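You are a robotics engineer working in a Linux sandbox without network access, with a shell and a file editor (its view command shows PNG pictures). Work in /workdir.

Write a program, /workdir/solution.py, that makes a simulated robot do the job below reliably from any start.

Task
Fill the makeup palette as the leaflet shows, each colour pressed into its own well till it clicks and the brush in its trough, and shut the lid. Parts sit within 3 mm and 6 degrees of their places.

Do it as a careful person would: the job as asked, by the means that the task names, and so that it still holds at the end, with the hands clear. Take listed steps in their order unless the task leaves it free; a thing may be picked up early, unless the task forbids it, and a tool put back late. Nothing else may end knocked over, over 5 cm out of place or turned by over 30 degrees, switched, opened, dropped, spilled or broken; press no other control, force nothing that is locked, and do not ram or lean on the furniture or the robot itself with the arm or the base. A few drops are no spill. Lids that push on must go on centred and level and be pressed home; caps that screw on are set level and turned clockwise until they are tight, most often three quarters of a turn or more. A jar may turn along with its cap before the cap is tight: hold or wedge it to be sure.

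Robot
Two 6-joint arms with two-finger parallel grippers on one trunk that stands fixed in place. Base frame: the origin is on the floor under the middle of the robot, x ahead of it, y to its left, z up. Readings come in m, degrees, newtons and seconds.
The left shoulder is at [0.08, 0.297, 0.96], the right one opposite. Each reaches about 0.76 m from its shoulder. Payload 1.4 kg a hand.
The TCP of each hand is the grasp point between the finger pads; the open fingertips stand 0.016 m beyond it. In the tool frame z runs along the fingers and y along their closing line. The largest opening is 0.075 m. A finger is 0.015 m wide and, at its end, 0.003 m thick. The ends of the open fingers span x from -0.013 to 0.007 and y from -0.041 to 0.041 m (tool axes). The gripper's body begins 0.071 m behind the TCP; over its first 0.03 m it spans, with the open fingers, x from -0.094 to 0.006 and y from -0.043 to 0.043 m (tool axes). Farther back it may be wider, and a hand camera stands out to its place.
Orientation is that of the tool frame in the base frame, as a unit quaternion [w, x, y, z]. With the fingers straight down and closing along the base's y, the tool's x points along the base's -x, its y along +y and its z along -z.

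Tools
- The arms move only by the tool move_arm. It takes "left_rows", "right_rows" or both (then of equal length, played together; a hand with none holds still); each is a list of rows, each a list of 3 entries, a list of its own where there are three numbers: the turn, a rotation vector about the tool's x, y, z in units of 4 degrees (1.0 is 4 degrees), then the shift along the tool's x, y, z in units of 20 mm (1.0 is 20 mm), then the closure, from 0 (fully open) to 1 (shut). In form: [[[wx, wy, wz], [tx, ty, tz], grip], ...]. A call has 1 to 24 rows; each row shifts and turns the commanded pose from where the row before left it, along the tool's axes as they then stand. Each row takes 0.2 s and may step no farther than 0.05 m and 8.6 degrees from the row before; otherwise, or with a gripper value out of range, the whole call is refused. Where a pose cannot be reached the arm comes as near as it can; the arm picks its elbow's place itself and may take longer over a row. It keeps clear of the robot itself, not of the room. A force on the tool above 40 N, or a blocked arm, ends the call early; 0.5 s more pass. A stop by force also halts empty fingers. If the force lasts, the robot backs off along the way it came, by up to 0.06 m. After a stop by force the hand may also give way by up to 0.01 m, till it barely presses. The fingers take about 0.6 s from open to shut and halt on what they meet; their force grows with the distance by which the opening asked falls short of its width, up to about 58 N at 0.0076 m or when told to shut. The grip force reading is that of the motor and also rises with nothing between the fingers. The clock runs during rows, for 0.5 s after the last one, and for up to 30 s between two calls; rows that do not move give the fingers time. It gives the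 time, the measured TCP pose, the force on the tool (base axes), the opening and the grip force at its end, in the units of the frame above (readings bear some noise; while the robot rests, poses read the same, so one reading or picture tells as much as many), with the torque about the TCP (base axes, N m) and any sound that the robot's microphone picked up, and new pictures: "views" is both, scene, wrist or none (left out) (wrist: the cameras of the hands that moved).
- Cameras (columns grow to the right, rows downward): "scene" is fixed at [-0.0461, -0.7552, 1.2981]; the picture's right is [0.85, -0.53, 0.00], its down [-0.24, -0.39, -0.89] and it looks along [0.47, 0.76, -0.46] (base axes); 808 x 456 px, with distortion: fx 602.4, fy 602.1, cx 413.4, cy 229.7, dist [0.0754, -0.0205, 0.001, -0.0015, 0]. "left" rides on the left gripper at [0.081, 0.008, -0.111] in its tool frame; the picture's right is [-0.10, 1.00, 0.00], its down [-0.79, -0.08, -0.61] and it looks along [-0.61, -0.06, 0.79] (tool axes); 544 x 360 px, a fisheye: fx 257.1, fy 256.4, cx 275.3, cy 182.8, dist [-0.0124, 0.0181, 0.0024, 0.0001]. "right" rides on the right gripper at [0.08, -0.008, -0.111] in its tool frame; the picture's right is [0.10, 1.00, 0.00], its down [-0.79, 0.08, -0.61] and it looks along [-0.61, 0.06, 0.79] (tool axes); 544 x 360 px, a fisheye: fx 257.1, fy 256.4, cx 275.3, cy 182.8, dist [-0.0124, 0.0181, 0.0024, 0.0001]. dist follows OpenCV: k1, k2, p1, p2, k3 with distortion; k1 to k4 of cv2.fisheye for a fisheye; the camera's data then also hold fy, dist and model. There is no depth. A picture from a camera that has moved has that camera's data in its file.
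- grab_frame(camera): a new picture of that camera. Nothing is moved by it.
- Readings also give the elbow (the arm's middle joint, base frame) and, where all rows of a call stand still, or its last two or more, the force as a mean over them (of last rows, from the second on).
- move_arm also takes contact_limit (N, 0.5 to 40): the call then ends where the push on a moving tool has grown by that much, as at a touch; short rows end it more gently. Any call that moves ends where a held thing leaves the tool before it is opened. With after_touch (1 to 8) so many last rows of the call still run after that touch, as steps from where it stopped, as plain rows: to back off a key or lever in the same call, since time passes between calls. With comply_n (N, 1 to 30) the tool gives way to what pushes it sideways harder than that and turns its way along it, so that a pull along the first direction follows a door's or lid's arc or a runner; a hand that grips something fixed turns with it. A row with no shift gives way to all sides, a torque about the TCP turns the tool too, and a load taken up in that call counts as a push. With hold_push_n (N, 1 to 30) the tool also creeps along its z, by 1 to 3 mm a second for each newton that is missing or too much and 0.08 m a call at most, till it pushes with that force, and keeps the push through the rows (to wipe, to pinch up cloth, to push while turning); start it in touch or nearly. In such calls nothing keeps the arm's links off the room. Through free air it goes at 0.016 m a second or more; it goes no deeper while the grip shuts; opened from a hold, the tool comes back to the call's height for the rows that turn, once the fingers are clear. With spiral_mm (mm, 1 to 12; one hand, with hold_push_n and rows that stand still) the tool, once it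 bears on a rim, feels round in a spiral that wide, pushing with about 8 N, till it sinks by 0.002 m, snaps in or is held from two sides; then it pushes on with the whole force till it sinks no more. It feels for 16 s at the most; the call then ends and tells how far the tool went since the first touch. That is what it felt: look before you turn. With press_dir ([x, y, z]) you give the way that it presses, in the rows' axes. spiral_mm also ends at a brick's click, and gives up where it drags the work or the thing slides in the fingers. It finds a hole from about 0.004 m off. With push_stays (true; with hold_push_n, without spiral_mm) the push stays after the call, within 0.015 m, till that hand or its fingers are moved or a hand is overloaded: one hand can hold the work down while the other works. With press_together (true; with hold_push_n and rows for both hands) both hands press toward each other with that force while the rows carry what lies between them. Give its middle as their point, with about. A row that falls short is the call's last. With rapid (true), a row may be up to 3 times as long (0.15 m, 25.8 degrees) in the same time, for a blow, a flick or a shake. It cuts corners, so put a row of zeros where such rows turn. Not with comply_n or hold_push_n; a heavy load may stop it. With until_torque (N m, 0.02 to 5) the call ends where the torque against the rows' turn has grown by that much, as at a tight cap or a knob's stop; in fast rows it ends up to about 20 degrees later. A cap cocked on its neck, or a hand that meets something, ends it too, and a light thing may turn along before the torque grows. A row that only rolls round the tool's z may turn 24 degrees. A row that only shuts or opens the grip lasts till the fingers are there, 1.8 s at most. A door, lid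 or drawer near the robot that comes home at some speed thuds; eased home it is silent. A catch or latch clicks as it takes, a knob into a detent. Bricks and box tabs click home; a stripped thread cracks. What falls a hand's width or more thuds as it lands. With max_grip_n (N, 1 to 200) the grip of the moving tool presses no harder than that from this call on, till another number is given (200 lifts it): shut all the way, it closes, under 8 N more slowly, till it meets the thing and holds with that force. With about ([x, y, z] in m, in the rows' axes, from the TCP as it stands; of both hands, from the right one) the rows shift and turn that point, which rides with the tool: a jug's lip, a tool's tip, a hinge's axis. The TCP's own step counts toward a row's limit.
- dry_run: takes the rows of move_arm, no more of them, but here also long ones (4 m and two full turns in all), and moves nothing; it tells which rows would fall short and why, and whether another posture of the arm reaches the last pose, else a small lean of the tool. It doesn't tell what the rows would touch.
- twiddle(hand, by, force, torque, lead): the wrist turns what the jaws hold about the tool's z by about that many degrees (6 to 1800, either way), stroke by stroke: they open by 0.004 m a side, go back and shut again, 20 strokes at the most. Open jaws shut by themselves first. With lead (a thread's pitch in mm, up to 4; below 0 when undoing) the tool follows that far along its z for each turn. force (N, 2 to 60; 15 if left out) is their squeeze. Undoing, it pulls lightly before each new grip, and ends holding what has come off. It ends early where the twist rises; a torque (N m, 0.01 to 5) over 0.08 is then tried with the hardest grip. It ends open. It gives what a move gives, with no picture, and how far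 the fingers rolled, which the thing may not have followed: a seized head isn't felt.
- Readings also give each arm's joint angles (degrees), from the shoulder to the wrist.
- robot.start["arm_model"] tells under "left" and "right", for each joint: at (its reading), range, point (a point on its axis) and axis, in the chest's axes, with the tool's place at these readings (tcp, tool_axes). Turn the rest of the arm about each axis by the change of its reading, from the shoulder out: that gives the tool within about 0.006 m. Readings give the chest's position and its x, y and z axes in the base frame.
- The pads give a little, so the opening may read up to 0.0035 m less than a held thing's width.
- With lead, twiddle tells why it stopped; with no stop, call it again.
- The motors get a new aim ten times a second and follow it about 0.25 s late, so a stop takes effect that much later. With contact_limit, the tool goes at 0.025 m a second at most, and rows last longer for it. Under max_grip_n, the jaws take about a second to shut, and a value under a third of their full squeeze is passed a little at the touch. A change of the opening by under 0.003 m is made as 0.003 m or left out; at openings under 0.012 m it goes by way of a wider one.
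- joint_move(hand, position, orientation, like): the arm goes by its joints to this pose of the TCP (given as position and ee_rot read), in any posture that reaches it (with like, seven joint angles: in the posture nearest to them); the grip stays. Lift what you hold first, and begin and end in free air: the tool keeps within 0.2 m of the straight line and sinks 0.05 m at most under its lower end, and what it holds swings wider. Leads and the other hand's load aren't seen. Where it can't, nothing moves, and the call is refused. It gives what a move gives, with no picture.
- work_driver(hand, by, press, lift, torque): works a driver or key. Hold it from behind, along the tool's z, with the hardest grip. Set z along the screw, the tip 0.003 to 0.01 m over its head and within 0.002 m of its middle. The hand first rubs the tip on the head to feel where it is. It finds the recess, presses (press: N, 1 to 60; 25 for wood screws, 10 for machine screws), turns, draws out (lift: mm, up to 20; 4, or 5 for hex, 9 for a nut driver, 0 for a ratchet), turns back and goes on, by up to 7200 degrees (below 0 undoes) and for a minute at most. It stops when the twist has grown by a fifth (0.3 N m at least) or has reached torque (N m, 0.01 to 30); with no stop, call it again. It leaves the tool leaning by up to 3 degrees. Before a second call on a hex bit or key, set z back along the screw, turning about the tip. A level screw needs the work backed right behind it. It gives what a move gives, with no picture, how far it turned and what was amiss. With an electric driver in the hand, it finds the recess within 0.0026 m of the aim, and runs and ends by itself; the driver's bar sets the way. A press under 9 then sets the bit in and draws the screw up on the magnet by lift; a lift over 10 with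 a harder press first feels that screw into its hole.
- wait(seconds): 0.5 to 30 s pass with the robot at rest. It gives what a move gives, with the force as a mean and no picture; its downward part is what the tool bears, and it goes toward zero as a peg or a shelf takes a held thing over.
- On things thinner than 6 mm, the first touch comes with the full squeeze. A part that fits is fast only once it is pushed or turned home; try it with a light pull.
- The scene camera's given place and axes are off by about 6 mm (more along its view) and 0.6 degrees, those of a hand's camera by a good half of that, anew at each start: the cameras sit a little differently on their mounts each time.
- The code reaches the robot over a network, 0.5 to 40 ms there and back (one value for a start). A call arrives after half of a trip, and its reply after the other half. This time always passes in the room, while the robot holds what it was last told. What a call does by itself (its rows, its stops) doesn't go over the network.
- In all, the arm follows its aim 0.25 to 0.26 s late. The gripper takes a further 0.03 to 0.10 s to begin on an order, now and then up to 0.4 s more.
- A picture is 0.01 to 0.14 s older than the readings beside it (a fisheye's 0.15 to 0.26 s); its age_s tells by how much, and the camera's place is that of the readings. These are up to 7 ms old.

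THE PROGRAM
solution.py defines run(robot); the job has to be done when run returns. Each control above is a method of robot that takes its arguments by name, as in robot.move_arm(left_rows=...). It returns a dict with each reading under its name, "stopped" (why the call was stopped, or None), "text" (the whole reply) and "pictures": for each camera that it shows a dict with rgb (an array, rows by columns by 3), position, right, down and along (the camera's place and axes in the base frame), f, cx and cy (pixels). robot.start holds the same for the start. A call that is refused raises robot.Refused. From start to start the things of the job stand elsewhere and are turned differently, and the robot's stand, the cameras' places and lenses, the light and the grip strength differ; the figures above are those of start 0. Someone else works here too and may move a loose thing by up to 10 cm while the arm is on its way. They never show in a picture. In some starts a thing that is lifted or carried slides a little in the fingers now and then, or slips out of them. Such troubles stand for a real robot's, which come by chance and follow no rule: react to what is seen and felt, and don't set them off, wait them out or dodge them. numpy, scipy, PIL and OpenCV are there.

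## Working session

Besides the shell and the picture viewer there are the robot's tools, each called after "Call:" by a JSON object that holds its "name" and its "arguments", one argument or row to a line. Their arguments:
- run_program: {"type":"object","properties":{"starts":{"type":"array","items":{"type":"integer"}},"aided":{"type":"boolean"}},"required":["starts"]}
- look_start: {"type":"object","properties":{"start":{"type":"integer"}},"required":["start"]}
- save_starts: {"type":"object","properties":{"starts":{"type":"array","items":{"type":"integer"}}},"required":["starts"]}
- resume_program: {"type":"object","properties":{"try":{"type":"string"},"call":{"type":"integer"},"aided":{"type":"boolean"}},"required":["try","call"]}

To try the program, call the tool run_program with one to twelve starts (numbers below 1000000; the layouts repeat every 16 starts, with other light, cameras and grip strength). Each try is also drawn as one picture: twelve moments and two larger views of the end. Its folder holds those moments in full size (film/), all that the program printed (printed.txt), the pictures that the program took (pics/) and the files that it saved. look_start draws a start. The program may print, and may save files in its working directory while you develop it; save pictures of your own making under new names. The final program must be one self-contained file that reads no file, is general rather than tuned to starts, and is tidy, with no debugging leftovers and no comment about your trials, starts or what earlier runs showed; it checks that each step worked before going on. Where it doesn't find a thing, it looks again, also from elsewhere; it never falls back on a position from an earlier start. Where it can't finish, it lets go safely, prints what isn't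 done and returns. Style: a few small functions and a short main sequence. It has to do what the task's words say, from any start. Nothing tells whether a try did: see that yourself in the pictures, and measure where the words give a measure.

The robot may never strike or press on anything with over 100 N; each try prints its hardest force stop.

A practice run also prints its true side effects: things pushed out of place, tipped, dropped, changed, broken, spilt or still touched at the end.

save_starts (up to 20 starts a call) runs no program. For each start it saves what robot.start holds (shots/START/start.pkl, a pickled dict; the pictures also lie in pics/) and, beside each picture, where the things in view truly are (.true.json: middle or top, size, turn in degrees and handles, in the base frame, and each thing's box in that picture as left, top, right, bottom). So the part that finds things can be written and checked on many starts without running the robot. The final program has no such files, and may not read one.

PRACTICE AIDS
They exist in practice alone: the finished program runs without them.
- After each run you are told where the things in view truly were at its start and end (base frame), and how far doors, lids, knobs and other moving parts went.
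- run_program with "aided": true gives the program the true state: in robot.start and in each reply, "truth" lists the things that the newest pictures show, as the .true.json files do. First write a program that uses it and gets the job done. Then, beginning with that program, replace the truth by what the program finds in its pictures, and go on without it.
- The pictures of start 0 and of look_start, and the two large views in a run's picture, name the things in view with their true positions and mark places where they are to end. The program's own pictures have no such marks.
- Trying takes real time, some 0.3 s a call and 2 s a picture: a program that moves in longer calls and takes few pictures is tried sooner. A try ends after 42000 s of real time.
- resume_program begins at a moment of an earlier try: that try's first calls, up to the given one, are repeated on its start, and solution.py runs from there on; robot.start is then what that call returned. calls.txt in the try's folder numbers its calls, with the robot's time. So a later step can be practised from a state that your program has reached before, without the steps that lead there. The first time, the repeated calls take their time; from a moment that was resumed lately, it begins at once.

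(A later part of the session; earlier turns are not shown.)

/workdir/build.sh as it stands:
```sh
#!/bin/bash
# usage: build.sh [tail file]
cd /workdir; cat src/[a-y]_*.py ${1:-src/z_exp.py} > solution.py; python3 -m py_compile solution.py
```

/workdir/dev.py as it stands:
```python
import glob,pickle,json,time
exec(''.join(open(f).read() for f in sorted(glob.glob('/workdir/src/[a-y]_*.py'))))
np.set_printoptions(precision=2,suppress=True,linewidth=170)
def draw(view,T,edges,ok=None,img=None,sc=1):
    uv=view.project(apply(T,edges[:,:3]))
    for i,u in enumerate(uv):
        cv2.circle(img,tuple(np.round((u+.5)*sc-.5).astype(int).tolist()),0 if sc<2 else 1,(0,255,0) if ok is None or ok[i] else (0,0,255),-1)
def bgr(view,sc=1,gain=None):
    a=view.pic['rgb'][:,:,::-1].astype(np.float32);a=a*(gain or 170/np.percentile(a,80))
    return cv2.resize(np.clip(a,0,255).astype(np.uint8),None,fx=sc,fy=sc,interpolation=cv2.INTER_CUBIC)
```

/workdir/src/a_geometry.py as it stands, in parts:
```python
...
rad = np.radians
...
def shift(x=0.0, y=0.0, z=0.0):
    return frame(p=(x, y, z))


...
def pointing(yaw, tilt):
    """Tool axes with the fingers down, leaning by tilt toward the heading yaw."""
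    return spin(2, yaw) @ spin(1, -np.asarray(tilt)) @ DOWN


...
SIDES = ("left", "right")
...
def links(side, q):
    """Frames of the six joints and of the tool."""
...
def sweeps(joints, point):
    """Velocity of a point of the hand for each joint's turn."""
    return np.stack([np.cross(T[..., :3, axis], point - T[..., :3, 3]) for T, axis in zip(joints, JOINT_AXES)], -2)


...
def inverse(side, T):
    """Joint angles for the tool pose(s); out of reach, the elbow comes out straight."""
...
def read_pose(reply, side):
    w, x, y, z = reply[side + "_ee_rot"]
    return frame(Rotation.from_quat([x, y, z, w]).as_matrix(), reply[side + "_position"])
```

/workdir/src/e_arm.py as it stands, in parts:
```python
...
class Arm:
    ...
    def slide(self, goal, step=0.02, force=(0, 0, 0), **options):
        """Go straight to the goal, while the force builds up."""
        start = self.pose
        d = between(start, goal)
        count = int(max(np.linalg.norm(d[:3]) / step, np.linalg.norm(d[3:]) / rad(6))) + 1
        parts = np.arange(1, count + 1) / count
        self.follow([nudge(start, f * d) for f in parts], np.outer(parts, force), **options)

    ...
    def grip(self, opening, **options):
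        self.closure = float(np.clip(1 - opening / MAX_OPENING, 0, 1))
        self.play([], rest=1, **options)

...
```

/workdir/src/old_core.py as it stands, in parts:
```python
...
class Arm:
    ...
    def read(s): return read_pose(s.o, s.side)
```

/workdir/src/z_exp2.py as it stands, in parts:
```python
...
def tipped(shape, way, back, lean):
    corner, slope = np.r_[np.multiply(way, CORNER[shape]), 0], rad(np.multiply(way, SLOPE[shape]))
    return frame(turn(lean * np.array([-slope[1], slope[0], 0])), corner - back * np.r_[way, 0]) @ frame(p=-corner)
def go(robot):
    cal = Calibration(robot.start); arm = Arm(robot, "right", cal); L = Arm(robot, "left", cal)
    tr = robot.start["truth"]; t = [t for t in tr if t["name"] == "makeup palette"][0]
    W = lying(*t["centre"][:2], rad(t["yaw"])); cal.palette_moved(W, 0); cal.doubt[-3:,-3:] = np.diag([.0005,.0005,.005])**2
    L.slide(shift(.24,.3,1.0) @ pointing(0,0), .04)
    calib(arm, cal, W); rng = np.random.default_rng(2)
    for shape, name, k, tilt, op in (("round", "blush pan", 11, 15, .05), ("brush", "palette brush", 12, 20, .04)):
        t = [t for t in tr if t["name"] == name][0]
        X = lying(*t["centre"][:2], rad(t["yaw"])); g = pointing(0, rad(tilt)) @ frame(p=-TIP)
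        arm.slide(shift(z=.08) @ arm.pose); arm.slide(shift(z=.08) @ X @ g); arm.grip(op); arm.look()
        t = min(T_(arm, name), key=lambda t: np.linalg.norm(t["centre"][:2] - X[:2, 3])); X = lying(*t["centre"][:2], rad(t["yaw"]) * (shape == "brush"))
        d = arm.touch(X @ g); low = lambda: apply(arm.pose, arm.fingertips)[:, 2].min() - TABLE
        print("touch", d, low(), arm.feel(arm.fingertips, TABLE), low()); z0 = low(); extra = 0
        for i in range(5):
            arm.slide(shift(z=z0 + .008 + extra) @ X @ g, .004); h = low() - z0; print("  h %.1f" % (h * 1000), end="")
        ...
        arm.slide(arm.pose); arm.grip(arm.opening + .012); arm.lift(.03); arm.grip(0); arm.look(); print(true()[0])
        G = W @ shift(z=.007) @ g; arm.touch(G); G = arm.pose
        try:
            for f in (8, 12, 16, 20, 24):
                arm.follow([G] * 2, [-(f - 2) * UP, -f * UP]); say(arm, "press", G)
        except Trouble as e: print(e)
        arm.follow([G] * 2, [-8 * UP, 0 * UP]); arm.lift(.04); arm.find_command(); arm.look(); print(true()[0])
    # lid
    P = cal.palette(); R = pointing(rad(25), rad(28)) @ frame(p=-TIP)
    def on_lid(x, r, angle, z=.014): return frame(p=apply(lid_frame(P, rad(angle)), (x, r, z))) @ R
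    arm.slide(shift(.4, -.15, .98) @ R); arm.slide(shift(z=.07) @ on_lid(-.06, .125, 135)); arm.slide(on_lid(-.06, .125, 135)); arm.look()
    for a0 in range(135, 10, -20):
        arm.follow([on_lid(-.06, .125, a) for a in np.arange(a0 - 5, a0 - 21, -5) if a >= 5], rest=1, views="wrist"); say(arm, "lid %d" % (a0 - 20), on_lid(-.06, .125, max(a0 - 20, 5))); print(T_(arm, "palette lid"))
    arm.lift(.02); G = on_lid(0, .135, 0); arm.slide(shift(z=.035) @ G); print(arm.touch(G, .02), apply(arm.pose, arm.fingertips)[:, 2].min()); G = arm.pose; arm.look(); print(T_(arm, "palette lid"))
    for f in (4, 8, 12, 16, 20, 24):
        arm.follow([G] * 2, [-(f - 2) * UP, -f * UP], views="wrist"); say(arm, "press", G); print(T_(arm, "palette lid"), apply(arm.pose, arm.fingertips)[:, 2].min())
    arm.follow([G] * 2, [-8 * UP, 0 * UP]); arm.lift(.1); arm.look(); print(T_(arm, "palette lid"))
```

```bash
cd /workdir && grep -v '^ *$' runs/016_start16/printed.txt | cut -c1-210 | tail -n +6
```

```text
touch 0.001 -0.0007069610628532841 0.2910859507206192 -0.0004116768664770287
  h 6.0grip 0.0286 {'centre': [0.402, -0.203, 0.747], 'yaw': -2.0, 'tilt': 0, 'foot_top_z': [0.741, 0.754]}
 palette q 0.85 n 359 surprise 1.7 [-0.5  0.6  0.9  0.1  0.  -0. ]
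  believed - true (rel. well) [ 1.13  0.88 -0.56]
  ref 0.001 0.7517884309229869 0.031153695841040028
round (-1, -1) d 13 [ 7.8  7.9 -5.8] [ 7.3  6.7 -6. ] [ 1.8  1.8 -5.6] mid -5.4 true [ 2. -0.  2.] 2
round (-1, 1) d 10 [ 9.3 -6.5 -4.4] [ 3.  -1.5 -4.9] [ 1.9  1.6 -5.4] mid -5.4 true [1. 1. 2.] 2
round (1, 1) d 13 [-4.5 -6.  -5.9] [-2.3 -3.1 -6.7] [ 2.5  1.3 -5.2] mid -5.3 true [2. 1. 2.] 1
round (1, -1) d 4 [-4.5  8.9 -4. ] [ 2.9 -0.6 -2.2] [ 1.1  0.3 -3.4] mid -3.3 true [ 1. -0.  4.] 2
 palette q 0.83 n 364 surprise 3.4 [-0.4  0.8  1.3  0.1 -0.1 -0.2]
  believed - true (rel. well) [ 1.66  0.1  -1.15]
  ref 0.007 0.7508192727665567 1.0795194251059204
round (-1, -1) d 4 [ 6.6  8.3 -4. ] [ 1.2  3.4 -4.7] [ 0.6  0.2 -4. ] mid -4.1 true [ 1. -1.  2.] 2
round (-1, 1) d 10 [ 7.6 -6.9 -4.7] [ 1.9 -1.5 -4.5] [ 1.4  0.4 -4.5] mid -4.4 true [ 1. -0.  2.] 2
round (1, 1) d 13 [-4.1 -4.5 -6.1] [-2.7 -4.4 -6.3] [ 1.   2.1 -4.6] mid -4.5 true [1. 1. 2.] 2
round (1, -1) d 13 [-5.   7.3 -7.3] [-4.2  5.9 -7.3] [ 1.3  1.7 -4.7] mid -4.6 true [1. 1. 2.] 2
 palette q 0.83 n 366 surprise 6.6 [-1.3  0.8  0.6  0.  -0.  -0.3]
  believed - true (rel. well) [ 1.07  0.45 -0.65]
  ref 0.010000000000000002 0.7507414450402295 1.2922066116984343
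round (-1, -1) d 10 [ 6.   6.8 -5.7] [ 3.9  5.7 -6.5] [ 1.7  1.  -4.1] mid -4.0 true [ 1. -0.  3.] 1
round (-1, 1) d 7 [ 7.4 -5.9 -5. ] [-0.1 -0.4 -3.8] [ 0.1  1.4 -4. ] mid -3.9 true [ 2. -1.  2.] 1
round (1, 1) d 10 [-4.9 -5.3 -4.7] [-0.9  1.4 -5.3] [ 0.3  2.9 -4. ] mid -4.0 true [1. 1. 2.] 1
round (1, -1) d 10 [-4.9  8.3 -6.3] [ 0.5  0.8 -5.5] [ 2.9 -1.2 -4.3] mid -4.1 true [ 2. -1.  3.] 2
 palette q 0.84 n 363 surprise 2.8 [-1.3 -0.6  0.2  0.1  0.1 -0. ]
  believed - true (rel. well) [ 0.71  0.64 -1.68]
  ref 0.004 0.7507863662039121 1.2506474506794294
round (-1, -1) d 7 [ 8.6  5.2 -5.4] [ 2.6  3.8 -6.3] [ 1.9 -1.2 -3.7] mid -3.6 true [ 2. -0.  3.] 2
{'centre': [0.422, -0.035, 0.752], 'yaw': -2.0, 'tilt': 0, 'foot_top_z': [0.746, 0.759]}
press t 199.6 err [-0.6  0.4 -0.5  0.   0.1 -0.1] F [4.7, 3.3, 7.2] 
press t 200.5 err [-0.2 -1.4 -1.3  0.   0.1 -0.2] F [2.5, 1.8, 11.6] 
press t 201.5 err [-2.   0.6 -2.2 -0.1  0.4  0.1] F [-5.3, -3.1, 15.7] 
press t 202.4 err [-2.  -0.2 -2.7 -0.2  0.3 -0.1] F [-0.7, -0.4, 18.4] 
press t 203.4 err [-3.   0.5 -3.4 -0.1  0.4  0.3] F [-1.4, -0.8, 23.1] 
{'centre': [0.422, -0.035, 0.752], 'yaw': -2.0, 'tilt': 0, 'foot_top_z': [0.746, 0.759]}
touch 0.001 0.0005012485995620208 0.20525295465923968 0.0004094868673814034
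  h 1.0  h 1.8  h 3.7  h 3.8  h 3.8grip 0.012 {'centre': [0.524, -0.289, 0.747], 'yaw': -85.0, 'tilt': 0, 'foot_top_z': [0.74, 0.753]}
 palette q 0.79 n 402 surprise 7.2 [-1.2 -2.   0.1  0.2  0.1  0.2]
  believed - true (rel. well) [-4.55  0.82  1.47]
  ref 0.001 0.7527428880680371 0.485018475544417
brush (-1, -1) d 4 [ 6.1  6.1 -4.5] [-2.3  3.5 -5.9] [-4.  -0.7 -3.2] mid -3.7 true [ 0. -0.  3.] 1
brush (-1, 1) d 13 [ 8.5 -4.9 -5.8] [ 3.3  1.  -5.4] [ 1.9  3.8 -4.1] mid -3.6 true [6. 1. 3.] 2
brush (1, 1) d 16 [-1.  -2.8 -6.9] [ 0.3 -2.7 -7.2] [ 1.6  2.5 -3.7] mid -3.7 true [6. 1. 3.] 1
brush (1, -1) d 13 [-4.5  6.6 -6.6] [ 1.4  4.4 -6.3] [ 3.3  0.8 -3.3] mid -3.7 true [ 7. -0.  3.] 2
 palette q 0.80 n 410 surprise 18.9 [-1.5 -2.5 -0.9 -0.1  0.3  0.6]
  believed - true (rel. well) [-2.88  0.62  0.55]
  ref 0.001 0.7535365353326925 2.1050098978125833
brush (-1, -1) d 4 [ 2.9  4.5 -5.8] [-4.4  2.9 -6. ] [-4.9  0.3 -4.1] mid -4.5 true [-1.  0.  3.] 1
brush (-1, 1) d 4 [ 5.5 -6.3 -4.1] [-4.8  0.3 -4.6] [-4.7  1.8 -3.6] mid -4.2 true [-1.  1.  3.] 1
brush (1, 1) d 13 [-0.7 -5.8 -6.4] [ 1.5 -4.2 -7.1] [ 1.8  1.5 -4.3] mid -4.5 true [ 5. -0.  3.] 1
brush (1, -1) d 16 [-1.4  5.3 -7.7] [ 0.8  5.8 -8.5] [ 5.   1.3 -4.2] mid -4.6 true [8. 1. 3.] 3
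 palette q 0.81 n 404 surprise 17.8 [-1.  -2.4 -0.4  0.   0.2  0.6]
  believed - true (rel. well) [-2.2   0.08  1.29]
  ref 0.004 0.752416591216945 0.15658697732830323
brush (-1, -1) d 7 [ 4.6  6.1 -4.4] [ 1.9  3.2 -5.6] [ 0.9 -0.9 -3.3] mid -3.3 true [ 3. -0.  3.] 1
brush (-1, 1) d 7 [ 7.3 -6.7 -4.3] [-4.   0.2 -4. ] [-3.9  1.8 -2.6] mid -3.4 true [-1.  1.  3.] 1
brush (1, 1) d 13 [-5.2 -3.8 -6. ] [-0.3 -2.8 -7.3] [ 1.9  2.4 -3.4] mid -3.7 true [5. 1. 3.] 1
brush (1, -1) d 10 [-3.7  7.7 -6.1] [ 1.   4.8 -6.4] [ 2.   2.2 -3.3] mid -3.3 true [ 5. -0.  3.] 1
 palette q 0.81 n 406 surprise 14.1 [-0.7 -2.1 -0.3  0.1  0.1  0.5]
  believed - true (rel. well) [-2.55  0.13  0.2 ]
  ref 0.004 0.7522309380609501 0.04849226256853097
brush (-1, -1) d 10 [ 5.8  8.6 -6. ] [ 3.7  5.1 -8.2] [ 9.  -0.9 -1.4] mid 0.3 true [11. -2.  7.] 3
{'centre': [0.478, -0.082, 0.756], 'yaw': 0.0, 'tilt': 43, 'foot_top_z': [0.746, 0.767]}
press t 397.0 err [-0.2  0.  -0.5  0.1  0.1 -0.1] F [3.7, 2.2, 8.5] 
press t 397.9 err [-2.2  2.9 -1.4 -0.1  0.1  0.4] F [-2.9, -0.5, 12.9] 
press t 398.9 err [-1.9  1.3 -2.3 -0.1  0.2  0.2] F [-4.1, -2.2, 15.1] 
press t 399.8 err [-0.8 -1.7 -2.7 -0.1  0.4  0. ] F [-1.7, -0.1, 19.7] 
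press t 400.8 err [-2.6  0.1 -3.6 -0.2  0.6  0.3] F [-4.3, -2.8, 23.4] 
{'centre': [0.478, -0.082, 0.756], 'yaw': 0.0, 'tilt': 45, 'foot_top_z': [0.746, 0.767]}
lid 115 t 413.7 err [-15.9 -11.5 -16.   -1.4   2.2  -0.3] F [0.7, -0.3, -2.1] 
[{'centre': [0.584, 0.015, 0.814], 'handles': [[0.62, 0.016, 0.881]], 'now': 118.0}]
lid 95 t 415.3 err [ 2.4 -2.4 -5.9 -0.5  0.4 -0.1] F [8.6, 4.9, 1.1] 
[{'centre': [0.584, 0.015, 0.814], 'handles': [[0.62, 0.016, 0.881]], 'now': 118.0}]
lid 75 t 416.8 err [ 2.6 -2.5 -4.4 -0.5  0.4 -0. ] F [7.5, 3.9, 1.7] 
[{'centre': [0.584, 0.015, 0.814], 'handles': [[0.62, 0.016, 0.881]], 'now': 118.0}]
lid 55 t 418.4 err [ 2.4 -2.2 -2.7 -0.6  0.3 -0. ] F [6.5, 3.0, -0.1] 
[{'centre': [0.584, 0.015, 0.814], 'handles': [[0.62, 0.016, 0.881]], 'now': 118.0}]
lid 35 t 419.9 err [ 1.4 -2.4 -2.7 -0.2  0.4 -0.3] F [8.8, 3.9, -1.5] 
[{'centre': [0.584, 0.015, 0.814], 'handles': [[0.62, 0.016, 0.881]], 'now': 118.0}]
lid 15 t 421.5 err [ 1.4 -1.6  0.1 -0.1 -0.2 -0.1] F [0.5, -0.7, 2.8] 
[{'centre': [0.584, 0.015, 0.814], 'handles': [[0.62, 0.016, 0.881]], 'now': 118.0}]
lid -5 t 422.6 err [ 1.7 -2.  -0.1 -0.   0.  -0.2] F [3.2, 1.4, 0.9] 
[{'centre': [0.584, 0.015, 0.814], 'handles': [[0.62, 0.016, 0.881]], 'now': 118.0}]
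0.022000000000000002 0.7476820117416791
[{'centre': [0.584, 0.015, 0.814], 'handles': [[0.62, 0.016, 0.881]], 'now': 118.0}]
press t 435.9 err [ 0.4 -0.8  0.1 -0.1  0.1  0.1] F [-1.2, -2.5, 3.9] 
[{'centre': [0.584, 0.015, 0.814], 'handles': [[0.62, 0.016, 0.881]], 'now': 118.0}] 0.7477813976256475
press t 436.8 err [-0.3 -0.4 -0.7 -0.2  0.1  0.1] F [-0.6, 0.2, 9.0] 
[{'centre': [0.584, 0.015, 0.814], 'handles': [[0.62, 0.016, 0.881]], 'now': 118.0}] 0.7469886940576369
press t 437.8 err [-0.5 -1.1 -1.6 -0.2  0.3  0.2] F [-4.2, -2.0, 12.6] 
[{'centre': [0.584, 0.015, 0.814], 'handles': [[0.62, 0.016, 0.881]], 'now': 118.0}] 0.7460865087195448
press t 438.7 err [-2.4  0.6 -2.  -0.4  0.4  0.4] F [-0.4, -0.9, 17.3] 
[{'centre': [0.584, 0.015, 0.814], 'handles': [[0.62, 0.016, 0.881]], 'now': 118.0}] 0.7456865391693257
press t 439.7 err [-3.9  0.4 -2.9 -0.5  0.5  0.7] F [-3.7, -4.2, 22.2] 
[{'centre': [0.584, 0.015, 0.814], 'handles': [[0.62, 0.016, 0.881]], 'now': 118.0}] 0.7447955420208122
press t 440.6 err [-4.8 -1.6 -4.3 -0.6  0.7  0.5] F [-3.1, -1.8, 24.1] 
[{'centre': [0.584, 0.015, 0.814], 'handles': [[0.62, 0.016, 0.881]], 'now': 118.0}] 0.7434106040604538
[{'centre': [0.584, 0.015, 0.814], 'handles': [[0.62, 0.016, 0.881]], 'now': 118.0}]
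```

```bash
cd /workdir
cat > t2.py <<'EOF'
from dev import *
def lever(side,q):
    *j,t=links(side,q);return sweeps(j,(t@shift(-.044,0,-.1))[:3,3])[:,2]
for f in sorted(glob.glob('runs/004*/log.pkl'))+['runs/014_start16/log.pkl','runs/016_start16/log.pkl']:
    d=pickle.load(open(f,'rb'))
    for side in SIDES:
        R=[];prev=None
        for e in d['log']:
            if e['side']!=side: continue
            T=read_pose(e['o'],side);q=inverse(side,T);c=inverse(side,e['cmd'])
            if prev is not None and T[2,3]>.795: R.append((np.degrees(c-q),np.degrees(q-prev),lever(side,q)))
            prev=q
        if len(R)<10: continue
        lag,mv,lv=map(np.array,zip(*R));out=[]
        for j in range(6):
            m=np.abs(mv[:,j])>1.5;s=np.sign(mv[m,j]);y=lag[m,j]
            A=np.c_[s,s*0+1];x=np.linalg.lstsq(A,y,rcond=None)[0]
            out.append('%.2f%+.2f~%.2f'%(*x,np.std(y-A@x)))
        print(f[5:16],side[0],len(R),*out)
        if '016' in f or '014' in f:
            for j in (1,2):
                m=np.abs(mv[:,j])>1
                for sg in (1,-1):
                    k=m&(mv[:,j]*sg>0);o=np.argsort(-lv[k,j]);print('   J',j+1,sg,' '.join('%.2f:%.2f'%(-a,b) for a,b in list(zip(lv[k,j][o],lag[k,j][o]))[::max(1,k.sum()//9)]))
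EOF
python3 t2.py
```

```text
004_start16 l 14 0.20+0.02~0.12 0.40-0.10~0.33 0.39+0.24~0.47 0.35-0.22~0.29 0.25+0.05~0.27 0.31+0.05~0.14
004_start16 r 13 0.31+0.03~0.24 0.42+0.24~0.45 0.42-0.18~0.51 0.23+0.03~0.37 0.47-0.07~0.10 0.57+0.01~0.21
004_start17 l 14 0.17-0.17~0.28 0.74+0.13~0.38 0.75-0.24~0.54 0.60+0.12~0.30 0.44+0.05~0.31 0.39+0.20~0.32
004_start17 r 13 0.25-0.11~0.18 0.57-0.11~0.52 0.56+0.11~0.48 0.45-0.22~0.29 0.49+0.09~0.13 0.51+0.25~0.14
004_start18 l 14 0.12+0.02~0.10 0.70-0.21~0.25 0.59+0.09~0.68 0.54-0.24~0.44 0.50-0.01~0.22 0.28-0.02~0.27
004_start18 r 13 0.27-0.08~0.19 0.73+0.15~0.40 0.51-0.21~0.47 0.45+0.23~0.31 0.41-0.02~0.16 0.47-0.07~0.23
004_start19 l 14 0.28+0.13~0.16 0.75+0.09~0.23 0.44-0.06~0.49 0.45-0.01~0.24 0.47+0.02~0.12 0.41-0.12~0.24
004_start19 r 13 0.25+0.12~0.15 0.42+0.35~0.54 0.35-0.39~0.74 0.46+0.08~0.31 0.36-0.10~0.10 0.43-0.05~0.06
004_start20 l 14 0.04-0.13~0.23 0.57+0.23~0.35 0.44-0.19~0.42 0.43-0.01~0.21 0.31-0.03~0.29 0.24-0.04~0.31
004_start20 r 13 0.29-0.10~0.21 0.48+0.00~0.30 0.46+0.11~0.42 0.16+0.12~0.28 0.53+0.01~0.12 0.46+0.10~0.27
004_start22 l 14 0.28+0.01~0.16 0.72+0.09~0.31 0.71-0.05~0.62 0.57-0.03~0.43 0.43+0.06~0.20 0.23-0.00~0.19
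004_start22 r 13 0.31-0.05~0.15 0.60-0.00~0.18 0.34+0.17~0.39 0.29-0.19~0.35 0.40+0.04~0.12 0.40+0.07~0.22
014_start16 l 89 0.30+0.06~0.15 1.76+1.39~1.46 2.12-2.36~3.75 0.91+0.69~1.66 0.51+0.02~0.17 0.38-0.03~0.13
   J 2 1 0.37:0.61 0.41:0.91 0.45:1.42 0.46:1.67 0.47:1.06 0.48:2.69 0.49:2.62 0.49:6.93 0.50:7.34 0.50:6.92 0.50:7.02
   J 2 -1 0.35:1.10 0.38:0.59 0.40:1.03 0.42:-0.79 0.45:-0.06 0.45:-0.48 0.46:-0.53 0.46:-0.80 0.46:-0.51 0.47:-0.44 0.48:-0.40
   J 3 1 0.25:-0.18 0.25:-1.47 0.25:-0.68 0.26:-1.70 0.26:0.03 0.26:-0.36 0.26:0.05 0.27:-0.02 0.27:-0.00 0.27:-0.19 0.27:0.18 0.27:-0.59 0.27:0.41
   J 3 -1 0.23:-3.72 0.23:-9.08 0.25:-1.52 0.25:-8.98 0.25:-12.55 0.25:-1.98 0.25:-2.48 0.26:-0.19 0.26:-0.92 0.26:-1.14 0.27:-1.15 0.28:-1.91
016_start16 r 58 0.30+0.04~0.10 1.10-0.02~0.64 0.67-0.07~0.78 0.53+0.00~0.39 0.42-0.03~0.08 0.51-0.04~0.18
   J 2 1 0.38:0.22 0.43:0.66 0.43:0.86 0.44:0.39 0.44:0.41 0.45:0.51 0.55:2.61 0.57:3.02
   J 2 -1 0.34:-0.68 0.35:-0.55 0.41:-1.09 0.43:-1.24 0.44:-0.89 0.44:-0.83 0.44:-1.09 0.44:-1.33 0.45:-1.76 0.45:-1.27 0.46:-1.50 0.54:-1.95
   J 3 1 0.25:0.51 0.25:0.45 0.26:0.72 0.26:0.50 0.26:1.57 0.26:0.66 0.26:0.09 0.26:0.51 0.27:-0.21 0.28:0.31 0.30:0.74 0.31:1.21 0.31:-4.04 0.32:1.36 0.32:1.55 0.32:-1.02
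   J 3 -1 0.24:-0.90 0.24:0.16 0.25:-0.32 0.26:-0.87 0.26:-0.36 0.26:-0.42 0.27:-0.68 0.27:-0.31 0.27:-0.24 0.27:-0.50 0.28:-0.85 0.28:-0.27 0.30:-0.97 0.30:-0.69 0.31:-3.87
```

```bash
cd /workdir && python3 - <<'EOF'
s=open('src/z_exp2.py').read()
a=s.index('    for shape, name, k, tilt, op in');b=s.index('    # lid')
s=s[:a]+s[b:]
s=s.replace('on_lid(-.06','on_lid(.095').replace('pointing(rad(25), rad(28))','pointing(rad(20), rad(32))')
s=s.replace("arm.slide(shift(.4, -.15, .98) @ R);","arm.grip(0); arm.slide(shift(.4, -.15, .98) @ R); print(np.degrees(inverse('right', on_lid(.095,.125,135))));")
open('src/z_exp3.py','w').write(s)
EOF
cat src/z_help.py src/z_exp3.py > /tmp/tail.py; ./build.sh /tmp/tail.py
```

```text
(no output)
```

Call:
{"name": "run_program", "arguments": {
  "starts": [16],
  "aided": true
}}

```text
start 16: the program ran to its end; ended at 57 s after 41 calls; force stops 0; side effects: none; picture: runs/017_start16/film.png
truly, at the start (base frame, m): makeup palette middle [0.466, 0.014, 0.746], turned -89.0 degrees; palette brush middle [0.523, -0.289, 0.746], turned -85.0 degrees; eye shadow pan middle [0.306, 0.136, 0.746], turned 91.0 degrees; eye shadow pan middle [0.356, -0.075, 0.746], turned -134.0 degrees; eye shadow pan middle [0.364, 0.197, 0.746], turned 163.0 degrees; eye shadow pan middle [0.454, 0.21, 0.746], turned 171.0 degrees; eye shadow pan middle [0.332, 0.384, 0.746], turned 87.0 degrees; eye shadow pan middle [0.447, 0.315, 0.746], turned 110.0 degrees; eye shadow pan middle [0.396, 0.249, 0.746], turned -3.0 degrees; eye shadow pan middle [0.478, 0.415, 0.746], turned 37.0 degrees; blush pan middle [0.401, -0.203, 0.746], turned -2.0 degrees; blush pan middle [0.349, 0.042, 0.746], turned -143.0 degrees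; blush pan middle [0.394, -0.29, 0.746], turned -48.0 degrees; blush pan middle [0.569, -0.188, 0.746], turned -78.0 degrees; door lever middle [0.139, 0.622, 1.021], turned to -0.0 degrees (shut 0.0, open 40.0); palette lid middle [0.585, 0.017, 0.814], turned to 118.0 degrees (shut 0.0, open 118.0)
truly, at the end (base frame, m): makeup palette middle [0.466, 0.014, 0.746], turned -89.0 degrees; palette brush middle [0.523, -0.289, 0.746], turned -85.0 degrees; eye shadow pan middle [0.306, 0.136, 0.746], turned 91.0 degrees; eye shadow pan middle [0.356, -0.075, 0.746], turned -134.0 degrees; eye shadow pan middle [0.364, 0.197, 0.746], turned 163.0 degrees; eye shadow pan middle [0.454, 0.21, 0.746], turned 171.0 degrees; eye shadow pan middle [0.332, 0.384, 0.746], turned 87.0 degrees; eye shadow pan middle [0.447, 0.315, 0.746], turned 110.0 degrees; eye shadow pan middle [0.396, 0.249, 0.746], turned -3.0 degrees; eye shadow pan middle [0.478, 0.415, 0.746], turned 37.0 degrees; blush pan middle [0.401, -0.203, 0.746], turned -2.0 degrees; blush pan middle [0.349, 0.042, 0.746], turned -143.0 degrees; blush pan middle [0.394, -0.29, 0.746], turned -48.0 degrees; blush pan middle [0.569, -0.188, 0.746], turned -78.0 degrees; palette lid middle [0.585, 0.017, 0.814], turned to 118.0 degrees (shut 0.0, open 118.0); door lever middle [0.139, 0.622, 1.021], turned to -0.0 degrees (shut 0.0, open 40.0)
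truly, parts that move: door lever turns from 0 (shut) to 40 (open) degrees: -0 at the start, -0 to -0 on the way, -0 at the end; palette lid turns from 0 (shut) to 118 (open) degrees: 118 at the start, 118 to 118 on the way, 118 at the end
```

```bash
cd /workdir && grep -v '^ *$' runs/017_start16/printed.txt | cut -c1-210 | tail -n +6 | sed "s/'centre': \[[^]]*\], //"
```

```text
[ 36.89  79.24 -76.24 -33.88  -8.85 -14.44]
lid 115 t 28.8 err [-55.8 -44.7 -20.2  -0.    0.   -0. ] F [4.2, 2.8, -0.2] 
[{'handles': [[0.622, 0.018, 0.881]], 'now': 118.0}]
lid 95 t 30.3 err [-36.5 -33.6 -14.1  -0.2   0.6  -0. ] F [5.9, 4.2, -0.3] 
[{'handles': [[0.622, 0.018, 0.881]], 'now': 118.0}]
lid 75 t 31.9 err [-11.3 -12.4   3.6   0.5  -0.3   0.1] F [-1.7, -2.3, -0.8] 
[{'handles': [[0.622, 0.018, 0.881]], 'now': 118.0}]
lid 55 t 33.4 err [ 0.2 -1.3 -2.5 -0.3  0.3  0.1] F [12.3, 12.6, 0.5] 
[{'handles': [[0.622, 0.018, 0.881]], 'now': 118.0}]
lid 35 t 35.0 err [ 0.1 -3.2 -2.4 -0.4  0.   0.1] F [6.2, 7.5, 0.0] 
[{'handles': [[0.622, 0.018, 0.881]], 'now': 118.0}]
lid 15 t 36.5 err [ 0.9 -1.9 -2.6 -0.1  0.1 -0. ] F [2.9, 2.1, 0.7] 
[{'handles': [[0.622, 0.018, 0.881]], 'now': 118.0}]
lid -5 t 37.6 err [ 0.6  0.4  2.1  0.3 -0.3  0.3] F [0.7, -0.6, 2.0] 
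[{'handles': [[0.622, 0.018, 0.881]], 'now': 118.0}]
0.013000000000000001 0.7538652265263006
[{'handles': [[0.622, 0.018, 0.881]], 'now': 118.0}]
press t 48.0 err [-1.1  0.  -0.3 -0.1  0.  -0. ] F [0.5, -0.4, 4.3] 
[{'handles': [[0.622, 0.018, 0.881]], 'now': 118.0}] 0.7535703977392624
press t 49.0 err [-0.  -1.9 -1.  -0.2  0.1 -0.1] F [-2.7, -3.3, 8.4] 
[{'handles': [[0.622, 0.018, 0.881]], 'now': 118.0}] 0.7528713054409797
press t 50.0 err [-2.7  0.5 -1.5 -0.3  0.1  0.2] F [1.1, -1.2, 13.4] 
[{'handles': [[0.622, 0.018, 0.881]], 'now': 118.0}] 0.7523797094693334
press t 50.9 err [-2.3 -0.8 -2.5 -0.3  0.2  0.1] F [-1.0, 0.1, 17.1] 
[{'handles': [[0.622, 0.018, 0.881]], 'now': 118.0}] 0.751382301083475
press t 51.9 err [-3.7 -0.1 -3.3 -0.3  0.3  0.3] F [-0.6, -0.2, 21.6] 
[{'handles': [[0.622, 0.018, 0.881]], 'now': 118.0}] 0.7505858367786424
press t 52.8 err [-5.9 -2.7 -5.6 -0.7  0.6  0.4] F [-2.3, -0.4, 24.4] 
[{'handles': [[0.622, 0.018, 0.881]], 'now': 118.0}] 0.7482010380401848
[{'handles': [[0.622, 0.018, 0.881]], 'now': 118.0}]
```

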